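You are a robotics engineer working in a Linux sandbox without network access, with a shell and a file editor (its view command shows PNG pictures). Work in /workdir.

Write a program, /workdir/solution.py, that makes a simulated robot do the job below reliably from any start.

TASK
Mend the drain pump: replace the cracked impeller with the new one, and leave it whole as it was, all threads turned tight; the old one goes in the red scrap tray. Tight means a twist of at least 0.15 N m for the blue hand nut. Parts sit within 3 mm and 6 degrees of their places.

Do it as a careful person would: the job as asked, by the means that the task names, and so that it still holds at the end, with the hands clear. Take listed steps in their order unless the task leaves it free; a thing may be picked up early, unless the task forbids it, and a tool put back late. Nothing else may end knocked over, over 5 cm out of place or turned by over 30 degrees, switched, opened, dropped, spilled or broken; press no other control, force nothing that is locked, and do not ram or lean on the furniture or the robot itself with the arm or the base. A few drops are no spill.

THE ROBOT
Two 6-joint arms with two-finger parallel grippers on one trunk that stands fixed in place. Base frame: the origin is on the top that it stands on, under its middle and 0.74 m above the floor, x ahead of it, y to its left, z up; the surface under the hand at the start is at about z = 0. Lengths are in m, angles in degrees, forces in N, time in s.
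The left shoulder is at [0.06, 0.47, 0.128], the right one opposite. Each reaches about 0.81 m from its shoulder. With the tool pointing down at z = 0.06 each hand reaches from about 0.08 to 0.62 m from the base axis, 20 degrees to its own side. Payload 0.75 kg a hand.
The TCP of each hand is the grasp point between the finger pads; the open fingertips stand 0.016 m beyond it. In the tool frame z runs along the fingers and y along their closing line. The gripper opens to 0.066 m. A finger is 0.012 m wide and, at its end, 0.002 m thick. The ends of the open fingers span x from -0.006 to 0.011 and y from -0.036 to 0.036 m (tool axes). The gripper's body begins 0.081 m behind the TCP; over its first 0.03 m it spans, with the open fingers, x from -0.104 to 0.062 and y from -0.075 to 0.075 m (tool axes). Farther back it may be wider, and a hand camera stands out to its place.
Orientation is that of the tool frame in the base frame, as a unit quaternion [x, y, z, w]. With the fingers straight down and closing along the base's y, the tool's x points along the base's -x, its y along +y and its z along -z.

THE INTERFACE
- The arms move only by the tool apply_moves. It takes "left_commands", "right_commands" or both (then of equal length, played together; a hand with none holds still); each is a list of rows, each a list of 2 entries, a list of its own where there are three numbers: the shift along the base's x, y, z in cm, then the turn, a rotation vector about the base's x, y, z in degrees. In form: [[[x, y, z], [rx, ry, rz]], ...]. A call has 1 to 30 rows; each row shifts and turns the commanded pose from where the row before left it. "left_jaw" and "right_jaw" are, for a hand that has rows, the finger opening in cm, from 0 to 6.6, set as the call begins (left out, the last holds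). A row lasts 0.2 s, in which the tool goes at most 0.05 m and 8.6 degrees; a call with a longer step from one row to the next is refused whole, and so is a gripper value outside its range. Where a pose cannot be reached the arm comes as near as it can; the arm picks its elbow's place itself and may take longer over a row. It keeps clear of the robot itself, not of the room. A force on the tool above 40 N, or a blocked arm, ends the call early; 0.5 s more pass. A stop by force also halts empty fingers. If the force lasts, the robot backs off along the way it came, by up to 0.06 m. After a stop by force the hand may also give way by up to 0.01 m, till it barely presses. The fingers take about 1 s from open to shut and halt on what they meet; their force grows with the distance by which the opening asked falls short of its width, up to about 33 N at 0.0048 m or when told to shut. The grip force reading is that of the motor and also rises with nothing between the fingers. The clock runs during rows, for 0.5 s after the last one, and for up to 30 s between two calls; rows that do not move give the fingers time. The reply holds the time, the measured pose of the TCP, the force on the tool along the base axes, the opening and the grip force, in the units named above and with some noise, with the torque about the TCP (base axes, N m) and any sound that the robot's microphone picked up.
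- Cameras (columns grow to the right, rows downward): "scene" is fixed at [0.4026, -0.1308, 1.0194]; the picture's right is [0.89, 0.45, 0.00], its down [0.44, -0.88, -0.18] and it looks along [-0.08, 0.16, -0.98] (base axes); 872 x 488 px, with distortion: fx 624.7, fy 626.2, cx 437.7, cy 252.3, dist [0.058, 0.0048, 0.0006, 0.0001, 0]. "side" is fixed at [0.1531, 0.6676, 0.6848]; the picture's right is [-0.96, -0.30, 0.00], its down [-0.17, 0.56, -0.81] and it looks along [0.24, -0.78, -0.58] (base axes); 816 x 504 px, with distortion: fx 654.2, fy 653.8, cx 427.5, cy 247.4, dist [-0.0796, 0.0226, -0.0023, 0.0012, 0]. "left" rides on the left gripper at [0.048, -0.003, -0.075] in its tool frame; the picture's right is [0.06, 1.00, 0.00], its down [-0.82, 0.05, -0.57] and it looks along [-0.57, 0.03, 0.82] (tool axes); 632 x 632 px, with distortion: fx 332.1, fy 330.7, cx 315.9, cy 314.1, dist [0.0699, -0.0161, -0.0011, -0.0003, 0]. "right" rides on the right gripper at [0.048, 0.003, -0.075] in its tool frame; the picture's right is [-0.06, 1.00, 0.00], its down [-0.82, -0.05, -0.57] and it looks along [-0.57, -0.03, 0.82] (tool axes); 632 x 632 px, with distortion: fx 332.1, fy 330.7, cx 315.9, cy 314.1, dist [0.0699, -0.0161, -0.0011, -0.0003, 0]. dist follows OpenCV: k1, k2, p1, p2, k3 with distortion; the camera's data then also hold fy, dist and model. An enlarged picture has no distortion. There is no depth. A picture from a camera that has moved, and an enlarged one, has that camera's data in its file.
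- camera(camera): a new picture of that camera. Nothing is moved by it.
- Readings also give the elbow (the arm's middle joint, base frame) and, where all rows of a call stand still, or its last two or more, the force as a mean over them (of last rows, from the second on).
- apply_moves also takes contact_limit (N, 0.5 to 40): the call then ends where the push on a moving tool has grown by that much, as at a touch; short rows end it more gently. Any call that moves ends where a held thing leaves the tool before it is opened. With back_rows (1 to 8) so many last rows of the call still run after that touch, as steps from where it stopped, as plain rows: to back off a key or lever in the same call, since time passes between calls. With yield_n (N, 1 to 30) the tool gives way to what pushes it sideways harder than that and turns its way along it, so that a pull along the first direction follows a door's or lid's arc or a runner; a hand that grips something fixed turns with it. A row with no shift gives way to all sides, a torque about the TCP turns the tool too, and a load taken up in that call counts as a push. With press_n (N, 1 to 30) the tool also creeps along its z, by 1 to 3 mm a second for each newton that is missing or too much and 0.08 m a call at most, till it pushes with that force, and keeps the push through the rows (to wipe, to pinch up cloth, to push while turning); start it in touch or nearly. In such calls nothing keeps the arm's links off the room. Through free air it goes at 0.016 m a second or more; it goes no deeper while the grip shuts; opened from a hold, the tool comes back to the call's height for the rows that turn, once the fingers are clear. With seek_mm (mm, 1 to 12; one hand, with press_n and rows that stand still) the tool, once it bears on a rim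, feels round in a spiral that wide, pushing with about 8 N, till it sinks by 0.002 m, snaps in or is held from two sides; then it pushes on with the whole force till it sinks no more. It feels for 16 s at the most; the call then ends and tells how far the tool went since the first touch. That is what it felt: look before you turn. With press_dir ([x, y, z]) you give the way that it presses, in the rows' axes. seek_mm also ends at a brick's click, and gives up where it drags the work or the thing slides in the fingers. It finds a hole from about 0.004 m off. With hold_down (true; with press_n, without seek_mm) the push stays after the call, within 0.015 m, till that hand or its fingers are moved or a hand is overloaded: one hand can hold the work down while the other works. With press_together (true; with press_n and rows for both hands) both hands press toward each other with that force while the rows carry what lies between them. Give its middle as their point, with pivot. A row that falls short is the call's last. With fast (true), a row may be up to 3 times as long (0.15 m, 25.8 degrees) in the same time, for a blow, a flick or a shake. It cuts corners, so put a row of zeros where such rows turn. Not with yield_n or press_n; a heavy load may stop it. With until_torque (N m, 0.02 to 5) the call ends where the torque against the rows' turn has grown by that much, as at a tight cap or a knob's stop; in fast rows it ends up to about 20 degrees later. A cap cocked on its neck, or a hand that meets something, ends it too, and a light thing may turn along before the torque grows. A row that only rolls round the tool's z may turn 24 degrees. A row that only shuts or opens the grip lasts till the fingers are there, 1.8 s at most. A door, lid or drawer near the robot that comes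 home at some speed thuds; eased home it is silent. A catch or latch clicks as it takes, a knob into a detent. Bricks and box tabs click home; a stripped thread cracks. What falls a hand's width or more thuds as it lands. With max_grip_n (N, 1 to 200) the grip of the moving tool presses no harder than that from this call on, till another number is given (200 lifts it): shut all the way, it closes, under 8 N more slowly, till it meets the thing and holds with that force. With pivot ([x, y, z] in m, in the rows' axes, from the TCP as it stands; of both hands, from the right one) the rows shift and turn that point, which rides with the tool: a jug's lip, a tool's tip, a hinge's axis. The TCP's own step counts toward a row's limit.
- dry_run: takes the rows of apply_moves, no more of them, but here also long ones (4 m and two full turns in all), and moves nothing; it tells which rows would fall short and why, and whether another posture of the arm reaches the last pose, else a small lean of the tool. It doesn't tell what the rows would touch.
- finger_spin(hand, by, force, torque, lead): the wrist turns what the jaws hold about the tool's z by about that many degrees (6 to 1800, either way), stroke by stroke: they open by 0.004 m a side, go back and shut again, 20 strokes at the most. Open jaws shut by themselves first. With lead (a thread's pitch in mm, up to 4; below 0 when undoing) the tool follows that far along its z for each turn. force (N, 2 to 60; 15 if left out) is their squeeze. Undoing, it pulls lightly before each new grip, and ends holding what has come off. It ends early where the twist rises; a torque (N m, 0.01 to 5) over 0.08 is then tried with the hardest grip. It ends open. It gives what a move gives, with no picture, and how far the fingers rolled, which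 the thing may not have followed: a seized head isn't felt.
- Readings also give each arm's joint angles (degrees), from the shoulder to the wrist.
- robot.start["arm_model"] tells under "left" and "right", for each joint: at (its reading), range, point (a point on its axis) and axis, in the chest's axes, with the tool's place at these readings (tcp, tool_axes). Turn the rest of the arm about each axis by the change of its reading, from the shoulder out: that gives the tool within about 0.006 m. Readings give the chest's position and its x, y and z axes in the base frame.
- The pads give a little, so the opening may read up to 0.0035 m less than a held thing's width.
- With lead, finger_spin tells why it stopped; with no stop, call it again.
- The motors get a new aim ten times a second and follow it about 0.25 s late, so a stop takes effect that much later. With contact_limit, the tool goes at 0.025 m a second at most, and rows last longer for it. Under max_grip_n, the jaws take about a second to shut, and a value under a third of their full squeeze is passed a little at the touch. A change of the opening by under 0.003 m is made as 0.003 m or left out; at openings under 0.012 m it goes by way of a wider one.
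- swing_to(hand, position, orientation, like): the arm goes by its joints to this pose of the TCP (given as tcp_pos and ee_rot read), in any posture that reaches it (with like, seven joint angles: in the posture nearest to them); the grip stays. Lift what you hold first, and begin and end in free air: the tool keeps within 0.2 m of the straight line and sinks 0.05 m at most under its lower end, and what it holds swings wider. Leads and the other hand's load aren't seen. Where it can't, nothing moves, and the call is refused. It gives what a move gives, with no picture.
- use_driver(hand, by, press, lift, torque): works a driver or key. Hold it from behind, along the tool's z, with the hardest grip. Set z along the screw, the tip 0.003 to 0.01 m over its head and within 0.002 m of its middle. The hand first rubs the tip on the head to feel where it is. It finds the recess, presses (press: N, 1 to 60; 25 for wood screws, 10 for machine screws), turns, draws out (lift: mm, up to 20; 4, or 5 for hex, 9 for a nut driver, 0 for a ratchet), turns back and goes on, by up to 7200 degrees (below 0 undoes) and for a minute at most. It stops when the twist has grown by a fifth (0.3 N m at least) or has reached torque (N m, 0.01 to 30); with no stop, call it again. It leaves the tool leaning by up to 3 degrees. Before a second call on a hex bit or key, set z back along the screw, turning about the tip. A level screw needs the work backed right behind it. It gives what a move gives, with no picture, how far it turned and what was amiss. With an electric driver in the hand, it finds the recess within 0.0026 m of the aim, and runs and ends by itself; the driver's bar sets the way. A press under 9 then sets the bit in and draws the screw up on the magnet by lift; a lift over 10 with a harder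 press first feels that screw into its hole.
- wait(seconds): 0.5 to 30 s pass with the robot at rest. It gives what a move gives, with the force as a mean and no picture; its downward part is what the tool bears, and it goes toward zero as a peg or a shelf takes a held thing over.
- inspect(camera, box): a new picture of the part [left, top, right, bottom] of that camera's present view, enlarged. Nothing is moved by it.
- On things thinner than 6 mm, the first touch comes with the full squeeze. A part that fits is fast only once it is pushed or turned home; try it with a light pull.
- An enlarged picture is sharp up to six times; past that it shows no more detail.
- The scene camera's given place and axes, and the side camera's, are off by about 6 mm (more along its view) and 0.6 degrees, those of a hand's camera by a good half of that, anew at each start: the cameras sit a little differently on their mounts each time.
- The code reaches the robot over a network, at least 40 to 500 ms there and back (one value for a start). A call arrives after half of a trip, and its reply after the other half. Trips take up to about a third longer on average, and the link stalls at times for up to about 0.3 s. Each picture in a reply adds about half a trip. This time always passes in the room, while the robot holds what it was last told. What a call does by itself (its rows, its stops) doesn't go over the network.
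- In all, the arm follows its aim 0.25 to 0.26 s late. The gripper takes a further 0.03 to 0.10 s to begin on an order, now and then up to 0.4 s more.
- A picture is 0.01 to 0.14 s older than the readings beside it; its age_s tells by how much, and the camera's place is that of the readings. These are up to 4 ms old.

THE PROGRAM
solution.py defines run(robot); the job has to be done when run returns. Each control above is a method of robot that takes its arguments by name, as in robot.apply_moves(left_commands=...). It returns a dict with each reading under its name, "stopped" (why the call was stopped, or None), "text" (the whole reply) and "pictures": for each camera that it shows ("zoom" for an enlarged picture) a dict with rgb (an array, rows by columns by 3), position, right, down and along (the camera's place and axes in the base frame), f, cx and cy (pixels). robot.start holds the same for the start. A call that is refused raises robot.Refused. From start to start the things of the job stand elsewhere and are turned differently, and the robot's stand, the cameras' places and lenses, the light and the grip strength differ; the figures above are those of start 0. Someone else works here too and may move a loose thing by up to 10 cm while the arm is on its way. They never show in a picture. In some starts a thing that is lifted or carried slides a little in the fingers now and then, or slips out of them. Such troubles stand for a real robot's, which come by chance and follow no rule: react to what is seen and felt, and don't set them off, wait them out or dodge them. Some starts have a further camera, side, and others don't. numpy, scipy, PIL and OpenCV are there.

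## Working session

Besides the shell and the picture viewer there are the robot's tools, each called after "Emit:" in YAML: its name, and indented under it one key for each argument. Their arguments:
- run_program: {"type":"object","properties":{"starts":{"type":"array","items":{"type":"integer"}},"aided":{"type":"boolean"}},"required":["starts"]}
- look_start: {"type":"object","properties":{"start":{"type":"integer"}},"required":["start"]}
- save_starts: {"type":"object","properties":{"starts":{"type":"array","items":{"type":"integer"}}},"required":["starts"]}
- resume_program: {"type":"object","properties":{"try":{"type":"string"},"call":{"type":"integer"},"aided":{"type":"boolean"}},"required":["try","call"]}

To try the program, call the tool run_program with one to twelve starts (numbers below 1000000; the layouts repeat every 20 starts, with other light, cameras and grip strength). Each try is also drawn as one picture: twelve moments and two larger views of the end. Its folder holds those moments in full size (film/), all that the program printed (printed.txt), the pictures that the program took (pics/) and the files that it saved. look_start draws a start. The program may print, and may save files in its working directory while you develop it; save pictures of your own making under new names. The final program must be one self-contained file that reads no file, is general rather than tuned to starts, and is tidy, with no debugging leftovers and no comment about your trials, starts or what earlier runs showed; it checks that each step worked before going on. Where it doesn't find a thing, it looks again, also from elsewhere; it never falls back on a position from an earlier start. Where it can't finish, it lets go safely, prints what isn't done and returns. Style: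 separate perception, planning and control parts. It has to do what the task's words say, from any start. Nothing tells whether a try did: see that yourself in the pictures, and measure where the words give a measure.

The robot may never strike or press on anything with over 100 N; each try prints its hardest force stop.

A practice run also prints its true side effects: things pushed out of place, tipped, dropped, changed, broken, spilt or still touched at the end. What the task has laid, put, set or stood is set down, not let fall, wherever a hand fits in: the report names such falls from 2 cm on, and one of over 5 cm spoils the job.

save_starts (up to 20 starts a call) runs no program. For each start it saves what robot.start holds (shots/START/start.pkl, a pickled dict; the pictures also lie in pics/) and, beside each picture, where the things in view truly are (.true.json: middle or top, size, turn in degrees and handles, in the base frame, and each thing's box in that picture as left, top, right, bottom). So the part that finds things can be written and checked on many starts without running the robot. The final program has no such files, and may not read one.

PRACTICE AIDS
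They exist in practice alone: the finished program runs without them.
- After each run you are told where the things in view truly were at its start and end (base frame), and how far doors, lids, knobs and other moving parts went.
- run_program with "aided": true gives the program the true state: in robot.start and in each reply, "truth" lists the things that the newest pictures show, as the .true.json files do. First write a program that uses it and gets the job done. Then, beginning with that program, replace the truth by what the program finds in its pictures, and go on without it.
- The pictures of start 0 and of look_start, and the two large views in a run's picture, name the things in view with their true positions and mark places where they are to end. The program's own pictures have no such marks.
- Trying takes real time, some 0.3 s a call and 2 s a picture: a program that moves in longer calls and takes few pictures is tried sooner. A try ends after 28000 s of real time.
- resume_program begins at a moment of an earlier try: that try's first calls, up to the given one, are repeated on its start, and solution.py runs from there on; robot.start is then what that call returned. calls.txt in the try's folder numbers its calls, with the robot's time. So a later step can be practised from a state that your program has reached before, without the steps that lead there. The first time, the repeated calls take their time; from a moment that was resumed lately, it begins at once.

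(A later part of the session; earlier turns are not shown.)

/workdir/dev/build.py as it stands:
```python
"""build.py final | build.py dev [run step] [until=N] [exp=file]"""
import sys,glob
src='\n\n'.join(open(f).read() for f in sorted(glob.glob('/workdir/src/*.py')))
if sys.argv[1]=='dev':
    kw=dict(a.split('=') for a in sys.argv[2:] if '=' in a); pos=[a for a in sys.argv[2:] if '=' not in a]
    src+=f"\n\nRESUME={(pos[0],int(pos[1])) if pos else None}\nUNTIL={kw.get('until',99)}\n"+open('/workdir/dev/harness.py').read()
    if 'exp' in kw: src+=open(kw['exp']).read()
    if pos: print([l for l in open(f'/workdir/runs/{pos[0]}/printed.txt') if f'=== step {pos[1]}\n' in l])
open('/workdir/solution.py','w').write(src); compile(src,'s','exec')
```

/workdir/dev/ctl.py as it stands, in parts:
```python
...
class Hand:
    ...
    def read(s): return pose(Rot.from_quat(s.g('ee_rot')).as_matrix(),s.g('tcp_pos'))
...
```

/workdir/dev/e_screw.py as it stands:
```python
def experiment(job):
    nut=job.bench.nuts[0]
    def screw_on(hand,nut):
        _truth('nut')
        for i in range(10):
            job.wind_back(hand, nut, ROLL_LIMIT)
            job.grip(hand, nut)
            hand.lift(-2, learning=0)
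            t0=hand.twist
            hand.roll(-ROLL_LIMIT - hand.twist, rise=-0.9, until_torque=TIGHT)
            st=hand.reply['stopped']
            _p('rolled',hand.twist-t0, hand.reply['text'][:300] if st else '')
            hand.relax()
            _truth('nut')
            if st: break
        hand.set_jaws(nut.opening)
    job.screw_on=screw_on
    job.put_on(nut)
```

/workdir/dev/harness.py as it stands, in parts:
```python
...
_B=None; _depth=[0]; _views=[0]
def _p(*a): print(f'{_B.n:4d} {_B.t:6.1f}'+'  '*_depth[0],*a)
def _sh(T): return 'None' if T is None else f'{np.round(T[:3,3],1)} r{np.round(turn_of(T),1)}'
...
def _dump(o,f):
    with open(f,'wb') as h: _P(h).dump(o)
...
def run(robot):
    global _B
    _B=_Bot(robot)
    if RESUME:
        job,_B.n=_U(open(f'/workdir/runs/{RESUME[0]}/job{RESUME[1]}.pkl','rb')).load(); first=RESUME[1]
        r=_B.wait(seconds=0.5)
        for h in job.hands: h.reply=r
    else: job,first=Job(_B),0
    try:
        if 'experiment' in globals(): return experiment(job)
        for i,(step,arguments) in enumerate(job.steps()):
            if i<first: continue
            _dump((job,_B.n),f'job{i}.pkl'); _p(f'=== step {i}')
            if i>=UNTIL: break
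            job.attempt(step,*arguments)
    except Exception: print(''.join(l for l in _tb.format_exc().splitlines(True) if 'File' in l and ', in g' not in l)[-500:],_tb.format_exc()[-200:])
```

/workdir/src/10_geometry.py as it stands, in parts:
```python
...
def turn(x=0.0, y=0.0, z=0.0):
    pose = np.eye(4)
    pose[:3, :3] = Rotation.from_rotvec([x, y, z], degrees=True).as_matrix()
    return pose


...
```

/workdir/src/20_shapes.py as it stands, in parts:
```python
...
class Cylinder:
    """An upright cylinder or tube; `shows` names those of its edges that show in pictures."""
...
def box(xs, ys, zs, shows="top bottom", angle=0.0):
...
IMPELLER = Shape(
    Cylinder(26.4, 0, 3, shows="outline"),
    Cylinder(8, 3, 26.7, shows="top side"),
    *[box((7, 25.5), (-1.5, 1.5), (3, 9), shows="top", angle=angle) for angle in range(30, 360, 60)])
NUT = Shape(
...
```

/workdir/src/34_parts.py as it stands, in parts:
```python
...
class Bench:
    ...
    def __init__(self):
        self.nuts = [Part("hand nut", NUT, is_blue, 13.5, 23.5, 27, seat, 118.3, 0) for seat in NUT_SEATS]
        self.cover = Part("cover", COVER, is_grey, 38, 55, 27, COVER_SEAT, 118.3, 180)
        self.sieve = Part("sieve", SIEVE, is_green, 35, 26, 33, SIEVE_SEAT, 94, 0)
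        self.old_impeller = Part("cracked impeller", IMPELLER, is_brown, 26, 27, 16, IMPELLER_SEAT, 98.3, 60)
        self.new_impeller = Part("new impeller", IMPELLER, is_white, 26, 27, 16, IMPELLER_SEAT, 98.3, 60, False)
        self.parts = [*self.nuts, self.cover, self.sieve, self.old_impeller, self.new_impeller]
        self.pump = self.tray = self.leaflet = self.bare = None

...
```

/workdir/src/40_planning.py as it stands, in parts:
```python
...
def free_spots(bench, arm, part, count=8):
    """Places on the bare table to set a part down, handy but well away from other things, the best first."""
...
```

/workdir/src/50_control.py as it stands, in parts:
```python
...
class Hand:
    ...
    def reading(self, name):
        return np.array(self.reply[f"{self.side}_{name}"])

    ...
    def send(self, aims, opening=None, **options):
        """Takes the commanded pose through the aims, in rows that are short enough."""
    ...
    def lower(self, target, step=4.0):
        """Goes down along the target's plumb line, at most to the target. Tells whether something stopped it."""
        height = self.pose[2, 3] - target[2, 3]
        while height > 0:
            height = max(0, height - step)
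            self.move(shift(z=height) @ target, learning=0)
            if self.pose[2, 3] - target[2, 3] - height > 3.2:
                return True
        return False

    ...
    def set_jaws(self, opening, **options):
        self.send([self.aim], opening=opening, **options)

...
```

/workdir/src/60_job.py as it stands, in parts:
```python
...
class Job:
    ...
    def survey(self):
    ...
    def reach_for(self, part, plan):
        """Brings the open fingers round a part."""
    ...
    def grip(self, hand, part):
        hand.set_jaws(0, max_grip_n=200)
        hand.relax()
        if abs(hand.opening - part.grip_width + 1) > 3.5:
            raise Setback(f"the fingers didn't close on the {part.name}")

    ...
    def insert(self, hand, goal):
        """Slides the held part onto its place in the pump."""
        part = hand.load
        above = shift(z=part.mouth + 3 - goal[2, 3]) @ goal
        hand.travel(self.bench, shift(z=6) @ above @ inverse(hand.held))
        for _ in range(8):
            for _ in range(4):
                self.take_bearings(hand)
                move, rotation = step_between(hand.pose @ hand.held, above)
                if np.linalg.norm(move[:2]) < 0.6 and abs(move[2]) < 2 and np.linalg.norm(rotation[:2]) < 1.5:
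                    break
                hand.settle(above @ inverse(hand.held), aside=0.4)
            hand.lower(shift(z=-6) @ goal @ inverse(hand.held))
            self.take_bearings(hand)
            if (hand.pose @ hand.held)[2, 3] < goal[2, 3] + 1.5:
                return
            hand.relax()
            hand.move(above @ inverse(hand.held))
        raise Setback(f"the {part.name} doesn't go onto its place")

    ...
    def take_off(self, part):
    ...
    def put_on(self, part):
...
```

View /workdir/runs/019_start5/film.png

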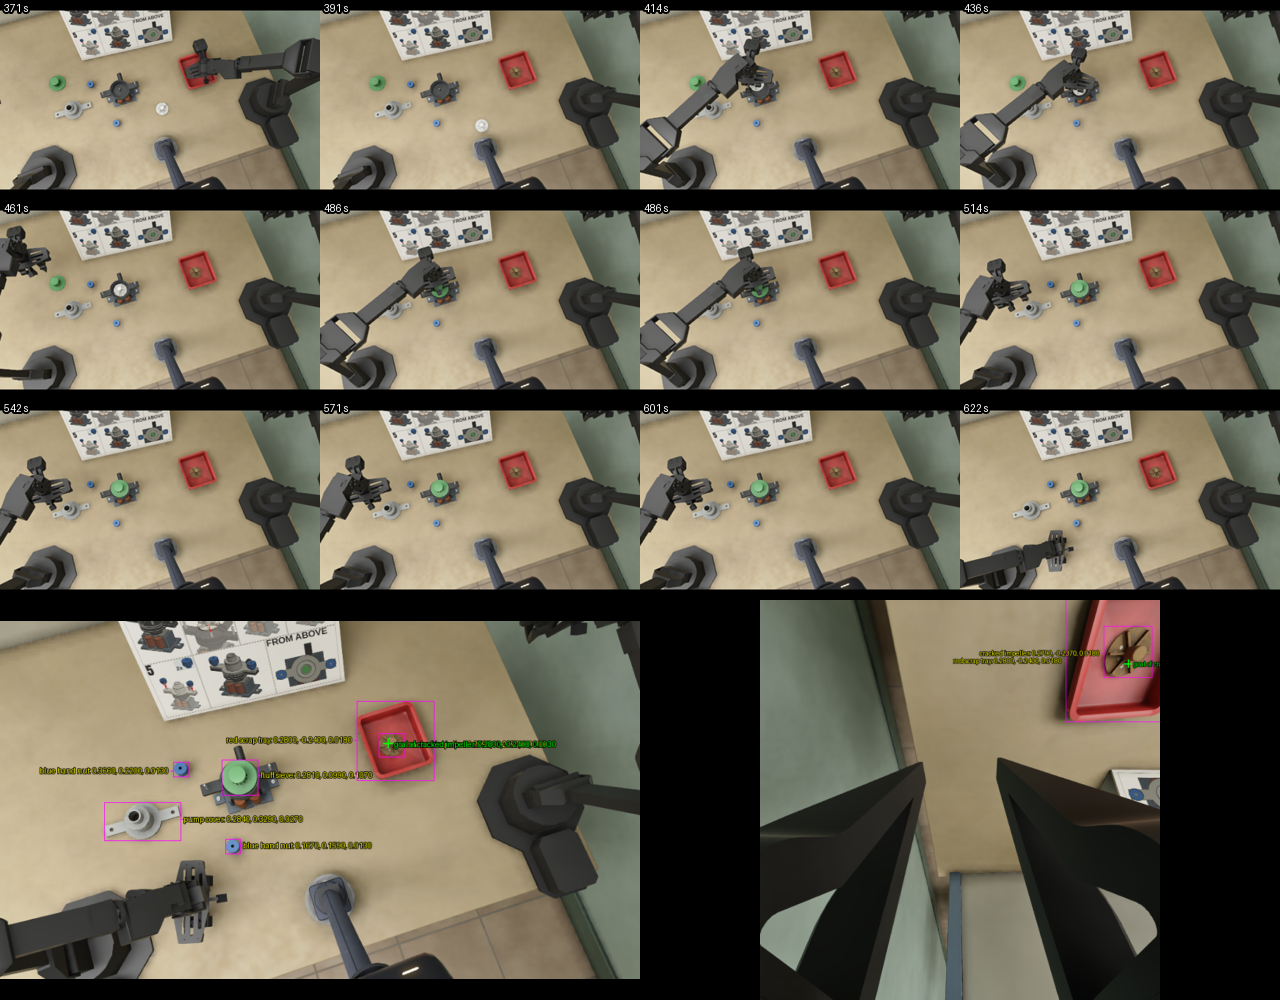

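```bash
cd /workdir; paste <(cut -d' ' -f1,2,4 runs/018_start5/calls.txt) <(cut -d' ' -f2,4 runs/019_start5/calls.txt) | awk '{d=$4-$2; if (NR==1 || (d-p>0.15||p-d>0.15)) print $0, d; p=d}' | head -40; head -3 runs/018_start5/calls.txt; sed -n 71,125p runs/018_start5/printed.txt | cut -c1-170
```

```text
1 3.2 apply_moves	3.2 apply_moves 0
313 465.9 apply_moves	465.8 apply_moves -0.1
355 511.1 apply_moves	510.9 apply_moves -0.2
369 530.7 apply_moves	529.4 apply_moves -1.3
379 540.6 apply_moves	539.1 apply_moves -1.5
397 557.4 apply_moves	556.2 apply_moves -1.2
402 561.5 inspect	560.2 inspect -1.3
455 612.6 apply_moves	611.7 apply_moves -0.9
	614.1 wait 0
1 3.2 s apply_moves
2 6.6 s apply_moves
3 6.9 s inspect
 308  457.6 === step 7
 308  457.6 > put_on sieve
 308  457.6   plan ('left', 0, '[422.2 359.3  28.3] lean[0. 0.] yaw0', '->', '[277.5  97.  114. ] lean[0. 0.] yaw-0')
 308  457.6   > reach_for sieve
 310  462.9     travel left [422.2 359.3  73.3] lean[0. 0.] yaw0 miss [2.  2.2 0.6] bias [-0.1 -0.6 -0.9 -0.3  0.8  0.3]
 312  464.1     search#22 SIEVE 1 q=0.96 n=183 d [-0.2 -1.9  0.5] [-0.2 -0.1 -0. ] at [422.  357.4   2.8]
 315  468.0     settle miss [ 1.  -0.2 -0.4] [0.2 0.  0. ]
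 317  469.0     search#23 SIEVE 1 q=0.92 n=144 d [-0.4  0.3 -0.3] [-0.3  0.1 -1.6] at [421.6 357.8   2.5]
 320  472.7     settle miss [-0.1  0.6  0.4] [ 0.2  0.2 -0.1]
 322  475.1   > lift_out left w=32.7 sieve
 324  477.2     search#24 SIEVE 1 q=0.89 n=136 d [-0.4 -0.1  0.1] [ 0.  -0.2  0. ] at [ 0.7 -0.1 26.6]
 324  477.2   > insert left w=32.7
 326  482.8     travel left [278.3  97.1 129.6] lean[-0.2  0. ] yaw-0 miss [ 0.1 -0.1  3.3] bias [ 0.3 -0.7 -1.3  0.   1.1  0.3]
 327  482.8     search#25 SIEVE 1 q=0.96 n=135 d [ 0.1 -0.1 -0.1] [0.1 0.2 0.1] at [ 0.8 -0.1 26.5]
 327  482.8     search#26 PUMP 2 q=0.97 n=497 d [-0.6 -1.  -0.1] [-0.1  0.1 -0.1] at [276.9  96.   -0.1]
 327  482.8     corr [-0.8 -1.5  1.4] [ 0.5 -0.1  0. ] 3.5 at [278.7  97.9 132.9] lean[ 0.2 -0.1] yaw0 held [ -0.8  -0.1 -26.5] r[-0.1  0.  -0.2]
 333  489.6     settle miss [-0.6  0.4 -0.3] [0.2 0.  0.2]
 334  489.6     search#27 SIEVE 1 q=0.92 n=135 d [-0.  -0.1  0. ] [0.1 0.  0.1] at [ 0.8 -0.1 26.5]
 334  489.6     search#28 PUMP 2 q=0.97 n=432 d [0.1 0.1 0.3] [ 0. -0.  0.] at [277.6  97.1   0.3]
 334  489.6     corr [-0.8 -1.5  1.2] [ 0.4 -0.1 -0. ] 3.6 at [277.7  97.5 122.9] lean[-0.   0.2] yaw0 held [ -0.8  -0.1 -26.5] r[-0.1  0.  -0.3]
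 337  493.3     settle miss [-0.3 -0.1  1.3] [-0.1  0.2  0.1]
 338  493.3     search#29 SIEVE 1 q=0.93 n=135 d [ 0.  -0.1 -0.1] [ 0.1  0.  -0. ] at [ 0.8 -0.1 26.4]
 338  493.3     search#30 PUMP 2 q=0.96 n=462 d [ 0.1  0.1 -0.3] [-0.  0. -0.] at [277.6  97.2  -0.3]
 338  493.3     corr [-1.  -1.7  1.5] [ 0.5 -0.1 -0. ] 3.6 at [277.8  96.8 125.1] lean[-0.1 -0. ] yaw0 held [ -0.8  -0.1 -26.4] r[-0.1  0.1 -0.2]
 344  500.2     settle miss [ 0.5 -0.1  1.9] [-0.2 -0.2  0.1]
 345  500.2     search#31 SIEVE 1 q=0.93 n=135 d [-0. -0.  0.] [ 0.1 -0.  -0. ] at [ 0.8 -0.  26.5]
 345  500.2     search#32 PUMP 2 q=0.96 n=460 d [-0.   0.   0.1] [-0.  0.  0.] at [277.5  97.    0.1]
 345  500.2     corr [-1.  -1.7  1.3] [ 0.5 -0.1  0. ] 3.6 at [278.8  96.9 125.2] lean[ 0.2 -0.1] yaw0 held [ -0.8  -0.  -26.5] r[-0.1  0.  -0.2]
 347  502.8     settle miss [ 0.1 -0.3  0.8] [-0.1 -0.1  0. ]
 348  503.9       step miss [-0.5  1.  -2.3] z 117.9 F [-0.5  1.4  0. ]
 349  505.0       step miss [-0.4  0.8  0.4] z 116.6 F [-1.5  3.6 -0.2]
 350  506.0       step miss [ 0.2 -0.6  2.7] z 114.9 F [ 0.2 -0.3 13.1]
 351  507.0       step miss [ 0.3 -0.6  6.4] z 114.8 F [-0.3  1.6 16.2]
 352  507.0     search#33 SIEVE 1 q=0.79 n=134 d [ 0.5 -0.3 -0.5] [ 0.2  0.9 -0.6] at [ 1.3 -0.3 25.9]
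 352  507.0     search#34 PUMP 2 q=0.97 n=438 d [ 0.2 -0.  -0.3] [-0.  0. -0.] at [277.8  97.   -0.3]
 352  507.0     corr [-1.3 -1.8  1.7] [ 0.5 -0.1  0. ] 3.6 at [278.3  96.3 115.2] lean[ 0.2 -0.1] yaw-0 held [ -1.3  -0.3 -25.9] r[-0.2  0.9  0.4]
 352  507.0   > let_go left w=32.7
 355  511.1 === step 8
 355  511.1 > put_on cover
 355  511.1   plan ('left', 0, '[282.  318.5  55. ] lean[0. 0.] yaw0', '->', '[277.5  97.  149. ] lean[0. 0.] yaw-0')
 355  511.1   > reach_for cover
 357  515.3     travel left [282.  318.5 100. ] lean[0. 0.] yaw0 miss [-1.3  2.5 -2.4] bias [-0.2 -0.5 -0.5 -0.2  0.8 -0. ]
 359  516.5     search#35 COVER 1 q=0.78 n=528 d [-0.7 -0.5  1.2] [-0.  -0.4 -0.1] at [281.2 318.    1.2]
 362  520.5     settle miss [0.7 0.2 0.8] [-0.1 -0.2 -0.1]
 364  521.6     search#36 COVER 1 q=0.78 n=422 d [0.  0.8 0.3] [ 0.  -0.5  0.1] at [281.3 318.8   1.5]
 364  521.6     settle miss [ 0.2 -0.3 -0.7] [ 0.   0.1 -0.1]
 366  524.6   > lift_out left w=27.1 cover
 368  526.6     search#37 COVER 1 q=0.72 n=419 d [-0.  -0.1  0.1] [ 0.2 -0.6  0. ] at [-1.1 -0.1 52.7]
 368  526.6   > insert left w=27.1
 370  531.8     travel left [277.4  97.  180. ] lean[-1.1  0.2] yaw-0 miss [-0.5 -2.8  3.4] bias [-0.1 -1.1 -0.9  0.2  0.6  0. ]
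 371  531.8     search#38 COVER 1 q=0.85 n=419 d [ 0.  -0.1  0. ] [ 0.2  0.1 -0.1] at [-1.  -0.1 52.7]
 371  531.8     search#39 PUMP 3 q=0.77 n=245 d [-0.6 -0.9  0.3] [ 0.6 -0.7 -0.1] at [276.9  96.2   0.3]
 371  531.8     corr [1.5 0.8 1.3] [-0.   0.6 -0. ] 3.5 at [279.7  96.8 183. ] lean[-1.6 -0.8] yaw0 held [  1.   -0.1 -52.7] r[-0.2 -1.  -0. ]
 374  535.6     settle miss [-0.3 -0.2 -0.1] [ 0.1 -0.1 -0.1]
 375  535.6     search#40 COVER 1 q=0.85 n=419 d [ 0.  -0.1 -0.1] [ 0.2 -0.   0.1] at [-1.  -0.1 52.6]
```

```bash
cd /workdir; python3 - <<'EOF'
p='dev/harness.py'; s=open(p).read()
s=s.replace('''        for h in job.hands: h.reply=r
''','''        for h in job.hands:
            was=h.read_pose; h.reply=r
            if np.abs(h.read_pose-was)[:3,3].max()>3: return print('RESUME DIVERGED',h.side,_sh(was),_sh(h.read_pose))
''')
open(p,'w').write(s)
p='src/20_shapes.py'; s=open(p).read()
s=s.replace('''    Cylinder(26.4, 0, 3, shows="outline"),
    Cylinder(8, 3, 26.7, shows="top side"),
    *[box((7, 25.5), (-1.5, 1.5), (3, 9), shows="top", angle=angle) for angle in range(30, 360, 60)])''','''    Cylinder(26.6, 0, 2.7, shows="outline"),
    Cylinder(7.5, 2.7, 26.5, shows="top side"),
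    *[box((7, 25.8), (-1.33, 1.33), (2.7, 8.3), shows="top", angle=angle) for angle in range(30, 360, 60)])''')
open(p,'w').write(s)
p='src/34_parts.py'; s=open(p).read()
s=s.replace("26, 27, 16, IMP","26, 27, 15, IMP")
open(p,'w').write(s)
p='src/50_control.py'; s=open(p).read()
s=s.replace("- height > 3.2:","- height > 5:")
open(p,'w').write(s)
p='dev/e_screw.py'; s=open(p).read()
s=s.replace("    job.put_on(nut)","    job.survey(); job.take_off(nut); _dump((job,_B.n),'job9.pkl'); _p('=== step 9'); job.put_on(nut)")
open(p,'w').write(s)
EOF
python3 dev/build.py dev exp=dev/e_screw.py
```

```text
(no output)
```

Emit:
run_program:
  starts: [5]
  aided: true

```text
start 5: the program ran to its end; ended at 149 s after 92 calls; force stops 0; side effects: none; picture: runs/020_start5/film.png
truly, at the start (base frame, m): new impeller middle [0.169, -0.043, 0.014], turned -121.0 degrees; fluff sieve middle [0.28, 0.1, 0.103], turned -90.0 degrees; pump cover middle [0.28, 0.1, 0.121], turned -90.0 degrees; blue hand nut middle [0.28, 0.166, 0.113], turned -90.0 degrees; blue hand nut middle [0.28, 0.034, 0.113], turned -90.0 degrees; red scrap tray top [0.28, -0.24, 0.003], turned -90.0 degrees; red scrap tray middle [0.28, -0.24, 0.018], turned -90.0 degrees; leaflet middle [0.571, 0.014, 0.133], turned -95.0 degrees
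truly, at the end (base frame, m): new impeller middle [0.169, -0.043, 0.014], turned -121.0 degrees; fluff sieve middle [0.28, 0.1, 0.103], turned -90.0 degrees; pump cover middle [0.28, 0.1, 0.121], turned -90.0 degrees; blue hand nut middle [0.124, 0.22, 0.013], turned -95.0 degrees; blue hand nut middle [0.28, 0.034, 0.113], turned -90.0 degrees; red scrap tray top [0.28, -0.24, 0.003], turned -90.0 degrees; red scrap tray middle [0.28, -0.24, 0.018], turned -90.0 degrees
z 127.9 F [  2.4  -2.8 -18.5]
  49   79.7     roll -324 [277.1 163.1 127.5] lean[0.3 0.1] yaw141 F [ 0.3 -1.  -1.9] T [-0.04, 0.04, 0.01] w 42.9
  51   81.8     settle miss [-0.5  0.2  0.2] [ 0.1 -0.1  0. ]
  54   88.0     roll 324 [277.9 162.  126.2] lean[ 0.4 -0.3] yaw104 F [-2.   0.9 -3.8] T [-0.27, -0.19, 0.01] w 26.7
  55   89.1       step miss [-0.1  0.  -4.9] z 126.3 F [  2.8  -4.9 -18.2]
  58   95.2     roll -324 [277.8 163.4 126.4] lean[ 0.1 -0. ] yaw141 F [ 0.2  1.  -2.7] T [0.01, 0.04, 0.03] w 42.9
  59   96.2     settle miss [0.1 0.3 1.3] [-0.2  0.  -0.1]
  62  102.5     roll 324 [278.1 162.2 126.9] lean[ 0.4 -0.2] yaw104 F [-1.1  1.5 -2.6] T [-0.21, -0.19, -0.03] w 26.7
  63  103.5       step miss [-0.1 -0.1 -4.8] z 127.1 F [  1.7  -2.4 -23.4]
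  66  109.6     roll -324 [277.6 162.9 128.7] lean[0.2 0.1] yaw141 F [-0.6  2.2 -2.4] T [-0.04, -0.04, -0.03] w 42.9
  68  111.6     settle miss [ 0.2 -0.4  0. ] [-0.  -0.  -0.1]
  71  118.0     roll 323 [278.  161.9 124.8] lean[ 0.3 -0.2] yaw104 F [-0.6  1.2 -4.2] T [-0.2, -0.28, 0.01] w 26.7
  72  119.0       step miss [-0.1 -0.1 -4.8] z 125.0 F [  1.2  -3.7 -18.3]
  75  125.2     roll -324 [278.9 163.5 124.3] lean[ 0.2 -0. ] yaw141 F [-2.3  2.8 -2.5] T [-0.11, -0.17, 0.01] w 42.9
  76  126.2     settle miss [ 0.5  0.3 -1.4] [ 0.1  0.2 -0.2]
  79  132.4     roll 323 [278.2 162.1 125. ] lean[ 0.  -0.4] yaw104 F [ 0.1  0.  -0.6] T [-0.01, 0.05, -0.03] w 26.7
  80  133.5       step miss [-0.3  0.2 -1.3] z 128.7 F [ 1.3 -1.6 -3.5]
  80  133.5   > lift_out left w=26.7 hand nut
  82  134.7     search#9 NUT 1 q=0.71 n=115 d [ 1.5 -0.3 -1.8] [-0.1 -0.1 -0.3] at [ 1.5 -0.3 16.7]
  82  134.7   > set_down left w=26.7
  84  140.9     travel left [121.8 220.4  41.7] lean[-0.7 -0.1] yaw-0 miss [-1.3  1.2 -4.1] bias [ 0.2 -0.5 -0.8  0.2  1.  -0. ]
  85  140.9     search#10 NUT 1 q=0.81 n=115 d [ 0.1 -0.4 -0.1] [-0.1  0.1 -0.1] at [ 1.6 -0.4 16.6]
  87  143.6       step miss [-1.1  0.  -1. ] z 18.7 F [-2.3 -0.8  2.4]
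  88  144.7       step miss [-0.3 -0.9  2.1] z 17.8 F [-2.4  1.5 15.5]
  89  145.7       step miss [ 0.4 -2.8  5.6] z 17.3 F [-2.4  5.2 25.6]
  89  145.7     > let_go left w=26.7
  File "solution.py", line 1348, in run
  File "solution.py", line 1372, in experiment
  File "solution.py", line 1304, in _dump
 ^^^
  File "solution.py", line 1304, in _dump
    with open(f,'wb') as h: _P(h).dump(o)
                            ~~~~~~~~~~^^^
AttributeError: Can't get local object 'experiment.<locals>.screw_on'
```

```bash
cd /workdir; sed -n '/=== step 9/,$p' runs/020_start5/printed.txt | cut -c1-260 | grep -v "search#"
```

```text
(no output)
```

```bash
cd /workdir; python3 - <<'EOF'
p='dev/e_screw.py'; s=open(p).read()
s=s.replace("    job.screw_on=screw_on\n","").replace("_p('=== step 9'); job.put_on(nut)","_p('=== step 9'); job.screw_on=screw_on; job.put_on(nut)")
open(p,'w').write(s)
EOF
python3 dev/build.py dev exp=dev/e_screw.py
```

```text
(no output)
```

Emit:
run_program:
  starts: [5]
  aided: true

```text
start 5: the program ran to its end; ended at 195 s after 133 calls; force stops 0; side effects: none; picture: runs/021_start5/film.png
truly, at the start (base frame, m): new impeller middle [0.169, -0.043, 0.014], turned -121.0 degrees; fluff sieve middle [0.28, 0.1, 0.103], turned -90.0 degrees; pump cover middle [0.28, 0.1, 0.121], turned -90.0 degrees; blue hand nut middle [0.28, 0.166, 0.113], turned -90.0 degrees; blue hand nut middle [0.28, 0.034, 0.113], turned -90.0 degrees; red scrap tray top [0.28, -0.24, 0.003], turned -90.0 degrees; red scrap tray middle [0.28, -0.24, 0.018], turned -90.0 degrees; leaflet middle [0.571, 0.014, 0.133], turned -95.0 degrees
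truly, at the end (base frame, m): new impeller middle [0.169, -0.043, 0.014], turned -121.0 degrees; fluff sieve middle [0.28, 0.1, 0.103], turned -90.0 degrees; pump cover middle [0.28, 0.1, 0.121], turned -90.0 degrees; blue hand nut middle [0.28, 0.166, 0.119], turned -108.0 degrees; blue hand nut middle [0.28, 0.034, 0.113], turned -90.0 degrees; red scrap tray top [0.28, -0.24, 0.003], turned -90.0 degrees; leaflet middle [0.571, 0.014, 0.133], turned -95.0 degrees; red scrap tray middle [0.28, -0.24, 0.018], turned -90.0 degrees
 0.  -0.1  0.1]
 116  176.8     search#16 NUT 1 q=0.80 n=113 d [ 0.1 -0.  -0. ] [-0.   0.2  0. ] at [ 0.1 -0.  22.3]
 116  176.8     search#17 PUMP 5 q=0.87 n=438 d [-0.1  0.5  0.3] [ 0.2 -0.   0. ] at [277.4  96.5   0.3]
 116  176.8     corr [-0.6 -2.4  0.7] [ 0.3 -0.1 -0. ] 3.6 at [277.9 162.1 142.2] lean[-0.1 -0.1] yaw-0 held [ -0.1  -0.  -22.3] r[0. 0. 0.]
 117  178.5       step miss [-0.4 -0.2  2.6] z 140.8 F [-2.2  4.1  8.8]
 118  179.5       step miss [ 0.  -0.8  0.2] z 134.4 F [0.3 1.  3.9]
 119  180.6       step miss [-0.3 -0.5  1.9] z 132.1 F [ 3.3 -2.4  2.2]
 120  181.5       step miss [-1.1 -0.   3.5] z 129.7 F [-4.   6.8 20.8]
 121  182.6       step miss [-1.  -0.   6.4] z 129.2 F [-3.8  7.7 19.9]
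 122  182.6     search#18 NUT 1 q=0.84 n=112 d [ 0.4  0.  -0.9] [-0.  -0.1 -0. ] at [ 0.5  0.  21.5]
 122  182.6     search#19 PUMP 5 q=0.90 n=409 d [ 0.2  0.2 -0.2] [-0.  0.  0.] at [277.8  96.2  -0.2]
 122  182.6     corr [-0.9 -2.6  1. ] [ 0.4 -0.1 -0. ] 3.6 at [276.7 161.8 129.5] lean[ 0.  -0.1] yaw-0 held [ -0.5   0.  -21.5] r[ 0.  -0.1  0. ]
 125  185.3     search#20 NUT 1 q=0.87 n=109 d [-1.1 -0.1  4.3] [ 0.1 -0.5  0.1] at [-0.6 -0.1 25.8]
 125  185.3     search#21 PUMP 5 q=0.91 n=416 d [-0.2 -0.2  0.5] [ 0.  -0.1 -0. ] at [277.4  95.8   0.5]
 125  185.3     corr [-0.6 -2.4  0.5] [ 0.4 -0.1 -0. ] 3.6 at [275.9 162.  133.5] lean[-0.5  0.2] yaw-0 held [  0.6  -0.1 -25.8] r[-0.1 -0.6 -0.1]
 131  192.4     settle miss [-2.5 -0.3 -2.9] [ 0.5  0.7 -0.2]
 132  192.4     search#22 NUT 1 q=0.89 n=99 d [-1.2 -0.2  9.8] [ 0.1 -0.5  0.3] at [-1.8 -0.2 35.5]
 132  192.4     search#23 PUMP 5 q=0.90 n=432 d [-0.3 -0.3 -0.3] [ 0.1 -0.  -0.1] at [277.3  95.7  -0.3]
 132  192.4     corr [-0.3 -1.9  0.7] [ 0.3 -0.  -0. ] 3.5 at [275.3 162.3 144.4] lean[-1.4  0.5] yaw-0 held [  1.8  -0.2 -35.5] r[-0.1 -1.1 -0.4]
 133  194.6     STOP stopped in row 1 (left hand): the held thing left the tool; the commanded pose is now the measured one
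  File "solution.py", line 1348, in run
  File "solution.py", line 1371, in experiment
  File "solution.py", line 1247, in put_on
  File "solution.py", line 1173, in insert
  File "solution.py", line 957, in settle
  File "solution.py", line 949, in move
  File "solution.py", line 938, in follow
  File "solution.py", line 922, in send
 pped: {self.reply['stopped'] or 'out of reach'}")
<run_path>.Setback: the left hand was stopped: stopped in row 1 (left hand): the held thing left the tool; the commanded pose is now the measured one
```

```bash
cd /workdir; sed -n '/=== step 9/,$p' runs/021_start5/printed.txt | cut -c1-260 | grep -v "search#"
```

```text
  96  155.4 === step 9
  96  155.4 > put_on hand nut
  96  155.4   plan ('left', 0, '[120.7 217.8  23.6] lean[0. 0.] yaw0', '->', '[277.8 162.  130. ] lean[0. 0.] yaw-0')
  96  155.4   > reach_for hand nut
  98  157.7     travel left [120.7 217.8  68.6] lean[0. 0.] yaw0 miss [-0.4 -0.1  1.3] bias [ 0.3 -1.  -0.4  0.2  0.6  0.2]
 101  160.5     settle miss [-0.6  0.1 -0.1] [-0.  -0.1  0. ]
 105  164.1     settle miss [ 0.2  0.5 -0.4] [ 0.2 -0.2  0. ]
 107  166.6   > lift_out left w=26.4 hand nut
 109  168.7   > insert left w=26.4
 111  173.2     travel left [278.  162.  149.6] lean[0.1 0. ] yaw-0 miss [ 1.  -0.3  3.7] bias [ 0.1 -0.8 -0.7  0.2  0.4  0.4]
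 112  173.2     corr [-0.9 -2.3  1.2] [ 0.5 -0.1  0. ] 3.5 at [278.8 161.9 154.1] lean[ 0.1 -0.4] yaw-0 held [ -0.1  -0.  -22.3] r[ 0.  -0.2  0. ]
 115  176.8     settle miss [-0.3  0.1 -0.9] [ 0.  -0.1  0.1]
 116  176.8     corr [-0.6 -2.4  0.7] [ 0.3 -0.1 -0. ] 3.6 at [277.9 162.1 142.2] lean[-0.1 -0.1] yaw-0 held [ -0.1  -0.  -22.3] r[0. 0. 0.]
 117  178.5       step miss [-0.4 -0.2  2.6] z 140.8 F [-2.2  4.1  8.8]
 118  179.5       step miss [ 0.  -0.8  0.2] z 134.4 F [0.3 1.  3.9]
 119  180.6       step miss [-0.3 -0.5  1.9] z 132.1 F [ 3.3 -2.4  2.2]
 120  181.5       step miss [-1.1 -0.   3.5] z 129.7 F [-4.   6.8 20.8]
 121  182.6       step miss [-1.  -0.   6.4] z 129.2 F [-3.8  7.7 19.9]
 122  182.6     corr [-0.9 -2.6  1. ] [ 0.4 -0.1 -0. ] 3.6 at [276.7 161.8 129.5] lean[ 0.  -0.1] yaw-0 held [ -0.5   0.  -21.5] r[ 0.  -0.1  0. ]
 125  185.3     corr [-0.6 -2.4  0.5] [ 0.4 -0.1 -0. ] 3.6 at [275.9 162.  133.5] lean[-0.5  0.2] yaw-0 held [  0.6  -0.1 -25.8] r[-0.1 -0.6 -0.1]
 131  192.4     settle miss [-2.5 -0.3 -2.9] [ 0.5  0.7 -0.2]
 132  192.4     corr [-0.3 -1.9  0.7] [ 0.3 -0.  -0. ] 3.5 at [275.3 162.3 144.4] lean[-1.4  0.5] yaw-0 held [  1.8  -0.2 -35.5] r[-0.1 -1.1 -0.4]
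 133  194.6     STOP stopped in row 1 (left hand): the held thing left the tool; the commanded pose is now the measured one
  File "solution.py", line 1348, in run
  File "solution.py", line 1371, in experiment
  File "solution.py", line 1247, in put_on
  File "solution.py", line 1173, in insert
  File "solution.py", line 957, in settle
  File "solution.py", line 949, in move
  File "solution.py", line 938, in follow
  File "solution.py", line 922, in send
 pped: {self.reply['stopped'] or 'out of reach'}")
<run_path>.Setback: the left hand was stopped: stopped in row 1 (left hand): the held thing left the tool; the commanded pose is now the measured one
```

```bash
cd /workdir; python3 - <<'EOF'
p='src/60_job.py'; s=open(p).read()
s=s.replace("goal[2, 3] + 1.5:","goal[2, 3] + 3:")
open(p,'w').write(s)
p='dev/e_screw.py'; s=open(p).read()
s=s.replace("job.survey(); job.take_off(nut); _dump((job,_B.n),'job9.pkl'); _p('=== step 9'); ","")
open(p,'w').write(s)
EOF
python3 dev/build.py dev 021_start5 9 exp=dev/e_screw.py
```

```text
['  96  155.4 === step 9\n']
```

Emit:
resume_program:
  try: "021_start5"
  call: 96
  aided: true

```text
start 5: the program ran to its end; ended at 157 s after 1 calls; force stops 0; side effects: none; picture: runs/022_start5/film.png
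truly, at the start (base frame, m): new impeller middle [0.169, -0.043, 0.014], turned -121.0 degrees; fluff sieve middle [0.28, 0.1, 0.103], turned -90.0 degrees; pump cover middle [0.28, 0.1, 0.121], turned -90.0 degrees; blue hand nut middle [0.28, 0.166, 0.113], turned -90.0 degrees; blue hand nut middle [0.28, 0.034, 0.113], turned -90.0 degrees; red scrap tray top [0.28, -0.24, 0.003], turned -90.0 degrees; red scrap tray middle [0.28, -0.24, 0.018], turned -90.0 degrees; leaflet middle [0.571, 0.014, 0.133], turned -95.0 degrees
truly, at the end (base frame, m): new impeller middle [0.169, -0.043, 0.014], turned -121.0 degrees; fluff sieve middle [0.28, 0.1, 0.103], turned -90.0 degrees; pump cover middle [0.28, 0.1, 0.121], turned -90.0 degrees; blue hand nut middle [0.124, 0.22, 0.013], turned -95.0 degrees; blue hand nut middle [0.28, 0.034, 0.113], turned -90.0 degrees; red scrap tray top [0.28, -0.24, 0.003], turned -90.0 degrees; red scrap tray middle [0.28, -0.24, 0.018], turned -90.0 degrees
RESUME DIVERGED right [ 291.3 -470.7  296.5] r[   0.4 -179.7    0.2] [ 293.4 -470.8  291.7] r[  -0.2 -179.     0.4]
```

```bash
cd /workdir; cat runs/022_start5/printed.txt | cut -c1-420 | grep -v "search#" | sed -n '/insert/,$p'
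```

```text
(no output)
```

```bash
cd /workdir; sed -i 's/if np.abs(h.read_pose-was)\[:3,3\].max()>3:/if np.abs(h.read_pose-was)[:3,3].max()>(8 if h.resting else 3):/' dev/harness.py; python3 dev/build.py dev 021_start5 9 exp=dev/e_screw.py
```

```text
['  96  155.4 === step 9\n']
```

Emit:
resume_program:
  try: "021_start5"
  call: 96
  aided: true

```text
start 5: the program ran to its end; ended at 305 s after 107 calls; force stops 0; side effects: none; picture: runs/023_start5/film.png
truly, at the start (base frame, m): new impeller middle [0.169, -0.043, 0.014], turned -121.0 degrees; fluff sieve middle [0.28, 0.1, 0.103], turned -90.0 degrees; pump cover middle [0.28, 0.1, 0.121], turned -90.0 degrees; blue hand nut middle [0.28, 0.166, 0.113], turned -90.0 degrees; blue hand nut middle [0.28, 0.034, 0.113], turned -90.0 degrees; red scrap tray top [0.28, -0.24, 0.003], turned -90.0 degrees; red scrap tray middle [0.28, -0.24, 0.018], turned -90.0 degrees; leaflet middle [0.571, 0.014, 0.133], turned -95.0 degrees
truly, at the end (base frame, m): new impeller middle [0.169, -0.043, 0.014], turned -121.0 degrees; fluff sieve middle [0.28, 0.1, 0.103], turned -90.0 degrees; pump cover middle [0.28, 0.1, 0.121], turned -90.0 degrees; blue hand nut middle [0.28, 0.166, 0.113], turned -117.0 degrees; blue hand nut middle [0.28, 0.034, 0.113], turned -90.0 degrees; red scrap tray top [0.28, -0.24, 0.003], turned -90.0 degrees; leaflet middle [0.571, 0.014, 0.133], turned -95.0 degrees; red scrap tray middle [0.28, -0.24, 0.018], turned -90.0 degrees
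0, 166, 116], 12.0, 0), ('hand nut', [280, 34, 113], -90.0, 0)]
 169  249.6   roll 324 [279.  160.7 124.1] lean[-0.2 -0.4] yaw104 F [ 0.7  0.1 -0.8] T [-0.13, -0.09, 0.01] w 42.9
 170  250.6   settle miss [-0.3  0.2  0.6] [-0.1  0.2  0.1]
 173  253.8     step miss [0.  0.  1.9] z 125.8 F [-1.6  3.   8.5]
 174  257.7   roll -324 [277.8 162.3 124.6] lean[-0.  -0.1] yaw141 F [-2.8  5.7  2.4] T [-0.12, -0.03, 0.03] w 26.7
 174  257.7   rolled -323.44848577430525 
 176  258.7   TRUTH [('hand nut', [280, 166, 115], 48.0, 0), ('hand nut', [280, 34, 113], -90.0, 0)]
 178  264.2   roll 324 [278.3 162.6 124.8] lean[-0.1 -0.1] yaw104 F [-1.8  2.8 -2.6] T [-0.11, -0.08, -0.01] w 42.9
 178  264.2   settle miss [ 0.5  0.6 -0.2] [-0.1  0.1  0. ]
 181  267.7     step miss [0.  0.  1.8] z 124.9 F [-1.2  3.1  9.5]
 182  271.6   roll -325 [278.2 162.4 123.6] lean[-0.1 -0.2] yaw140 F [-3.6  3.5  2.7] T [-0.33, 0.03, 0.04] w 26.7
 182  271.6   rolled -324.54690593815053 
 184  272.6   TRUTH [('hand nut', [280, 166, 115], 84.0, 0), ('hand nut', [280, 34, 113], -90.0, 0)]
 186  278.5   roll 324 [278.8 162.6 124. ] lean[ 0.1 -0.2] yaw104 F [-1.8 -0.3 -2.1] T [-0.1, -0.16, -0.02] w 42.9
 187  279.6   settle miss [ 0.6 -0.2  1.2] [-0.1  0.1  0. ]
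 190  283.1     step miss [0.  0.  1.9] z 126.3 F [-2.   2.5  9.4]
 191  286.9   roll -324 [278.7 161.7 125.1] lean[ 0.  -0.3] yaw141 F [-1.5  2.   5.5] T [0.25, -0.04, 0.01] w 26.7
 191  286.9   rolled -323.6537165283926 
 193  288.0   TRUTH [('hand nut', [280, 166, 114], 120.0, 0), ('hand nut', [280, 34, 113], -90.0, 0)]
 195  293.5   roll 324 [277.7 161.8 124.5] lean[ 0.2 -0.1] yaw104 F [-1.3  2.3 -1.6] T [-0.19, -0.03, -0.02] w 42.9
 195  293.5   settle miss [-0.1 -0.2 -0.5] [-0.1 -0.2 -0. ]
 198  297.0     step miss [0.  0.  1.9] z 124.6 F [-0.9  3.7  9. ]
 199  300.5   STOP stopped in row 14 (left hand): the torque grew by the amount asked; the commanded pose is now the measured one
 199  300.5   roll -324 [279.5 163.  122.9] lean[-0.1 -0.5] yaw-154 F [-1.   1.9  1.3] T [-0.18, -0.26, -0.16] w 25.7
 199  300.5   rolled -259.589973412593 time: 300.5
left_tcp_pos: [0.2802, 0.1655, 0.1221]
left_ee_rot: [0.967, 0.254, -0.004, 0.007]
left_contact_force: [-1.0, 1.9, 1.3]
left_wrist_torque: [-0.18, -0.26, -0.16]
left_gripper_width: 0.0257
left_finger_force: 33.0
left_joint angles: [53.8, 6.0, 0.0, 103.2, 0.7, 70.3, -97.1]
left_elbow: [0.1
 201  301.6   TRUTH [('hand nut', [280, 166, 113], -117.0, 0), ('hand nut', [280, 34, 113], -90.0, 0)]
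```

```bash
cd /workdir; cat runs/023_start5/printed.txt | cut -c1-420 | grep -v "search#" | sed -n '/insert/,$p' | head -40
```

```text
 110  170.0   > insert left w=26.4
 112  174.7     travel left [277.8 162.  148.7] lean[-0.1  0. ] yaw-0 miss [ 1.2 -0.5  1.7] bias [ 0.1 -0.8 -0.8 -0.   0.5  0.2]
 113  174.7     corr [-0.6 -2.4  1.2] [ 0.5 -0.1 -0. ] 3.5 at [279.1 161.6 151.1] lean[-0.1 -0.3] yaw-0 held [  0.2   0.  -21.4] r[ 0.  -0.4  0.3]
 119  181.5     settle miss [ 0.8 -0.7  0.6] [-0.  -0.1 -0. ]
 120  181.5     corr [-0.6 -2.3  0.8] [ 0.4 -0.1 -0. ] 3.5 at [278.6 161.4 143. ] lean[-0.4 -0.2] yaw-1 held [  0.3   0.  -21.4] r[-0.  -0.5  0.3]
 126  188.5     settle miss [-0.5 -0.5 -1.7] [ 0.   0.2 -0.2]
 127  188.5     corr [-0.6 -2.3  0.7] [ 0.3 -0.1 -0. ] 3.5 at [277.3 161.5 140.9] lean[-0.7 -0. ] yaw-1 held [  0.2   0.  -21.4] r[ 0.  -0.2  0.3]
 128  190.3     settle miss [-0.1 -0.3  0.6] [-0.1  0.3  0.4]
 129  190.3     corr [-0.7 -2.2  0.5] [ 0.4 -0.1 -0. ] 3.5 at [277.5 161.8 143.1] lean[-0.5 -0.1] yaw-0 held [  0.3   0.  -21.4] r[-0.  -0.5  0.3]
 130  192.1       step miss [-2.1 -0.7  2. ] z 141.1 F [ 0.6 -0.8  2.8]
 131  193.1       step miss [-1.9 -0.1  1. ] z 136.1 F [ 0.7 -1.3  3.7]
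 132  194.2       step miss [-1.5 -0.5  1.5] z 132.6 F [ 0.8 -0.8  3.4]
 133  195.2       step miss [-1.2  0.2  2.2] z 129.3 F [-1.3  1.4  8.9]
 134  196.2       step miss [-1.2  0.2  6.1] z 129.2 F [-2.9  3.6 19.1]
 135  196.2     corr [-0.7 -2.5  0.8] [ 0.4 -0.1 -0. ] 3.6 at [276.5 161.9 129.5] lean[-0.3  0.1] yaw-1 held [ -0.2   0.  -21.4] r[0.  0.  0.3]
 135  196.2   > let_go left w=26.4
 138  199.2   TRUTH [('hand nut', [280, 166, 119], -99.0, 0), ('hand nut', [280, 34, 113], -90.0, 0)]
 140  202.5   roll 105 [275.1 162.3 132.7] lean[-0.1  0.9] yaw104 F [-2.   3.9 -2.4] T [-0.14, -0.04, 0.01] w 43.2
 142  204.6   settle miss [-0.8 -0.4  0.3] [ 0.4 -0.1 -0. ]
 145  208.2     step miss [ 0.2 -0.2  1.8] z 125.6 F [-1.2  0.4 10.8]
 146  212.0   roll -324 [278.2 162.2 124.3] lean[ 0.2 -0. ] yaw141 F [ 0.8 -1.3  6.8] T [0.02, 0.21, 0.03] w 26.7
 146  212.0   rolled -322.673977680028 
 148  213.0   TRUTH [('hand nut', [280, 166, 118], -61.0, 0), ('hand nut', [280, 34, 113], -90.0, 0)]
 150  218.6   roll 323 [279.1 162.7 123.6] lean[0.4 0. ] yaw104 F [-0.3  0.7 -1.3] T [-0.12, -0.05, 0.0] w 42.6
 152  220.6   settle miss [ 0.4  0.5 -0. ] [ 0.3 -0.2 -0.1]
 155  224.1     step miss [0.  0.1 1.9] z 124.9 F [-1.9  2.2 11.3]
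 156  227.9   roll -324 [277.9 162.6 123.5] lean[-0.3 -0.1] yaw141 F [-5.1  5.3  6.5] T [0.07, -0.25, 0.02] w 26.7
 156  227.9   rolled -323.48620859532286 
 158  228.9   TRUTH [('hand nut', [280, 166, 117], -25.0, 0), ('hand nut', [280, 34, 113], -90.0, 0)]
 160  234.4   roll 324 [278.9 162.3 123.5] lean[-0.4 -0.1] yaw104 F [ 1.  -0.7 -1.3] T [-0.12, -0.03, 0.02] w 42.6
 161  235.4   settle miss [ 0.9  0.3 -1.4] [0.1 0.3 0.3]
 164  238.9     step miss [0.  0.1 1.9] z 124.0 F [-1.4  5.4  8.7]
 165  242.7   roll -324 [278.2 162.1 123.1] lean[-0.3 -0.1] yaw141 F [-0.5  2.   3.1] T [0.09, 0.04, 0.06] w 26.7
 165  242.7   rolled -322.989607355054 
 167  243.8   TRUTH [('hand nut', [280, 166, 116], 12.0, 0), ('hand nut', [280, 34, 113], -90.0, 0)]
 169  249.6   roll 324 [279.  160.7 124.1] lean[-0.2 -0.4] yaw104 F [ 0.7  0.1 -0.8] T [-0.13, -0.09, 0.01] w 42.9
 170  250.6   settle miss [-0.3  0.2  0.6] [-0.1  0.2  0.1]
 173  253.8     step miss [0.  0.  1.9] z 125.8 F [-1.6  3.   8.5]
 174  257.7   roll -324 [277.8 162.3 124.6] lean[-0.  -0.1] yaw141 F [-2.8  5.7  2.4] T [-0.12, -0.03, 0.03] w 26.7
 174  257.7   rolled -323.44848577430525 
```

```bash
cd /workdir; cat > dev/e_torque.py <<'EOF'
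def experiment(job):
    nut=job.bench.nuts[0]; job.survey()
    plan = job.plan(nut, lambda arm: free_spots(job.bench, arm, nut), (0,)); hand=plan.hand
    job.reach_for(nut,plan); job.grip(hand,nut)
    t0=hand.twist; cmd=0
    def go(a,n,every=2):
        nonlocal cmd
        for i in range(n):
            hand.send([hand.aim@turn(z=-a)]); cmd+=a
            y=''
            if i%every==every-1:
                r=_B.inspect(camera='scene',box=[0,0,800,480]); y=[t['yaw'] for t in r['truth'] if 'nut' in t['name']][0]
            print(cmd,round(hand.twist-t0,1),hand.reading('wrist_torque')[2],round(hand.opening,1),y,hand.reply.get('sound',''),end=' | ')
        print()
    go(2,10); go(6,6); go(-6,6); go(-3,24); go(2,16)
    print(hand.reply['text'])
    hand.set_jaws(45)
EOF
python3 dev/build.py dev exp=dev/e_torque.py
```

```text
(no output)
```

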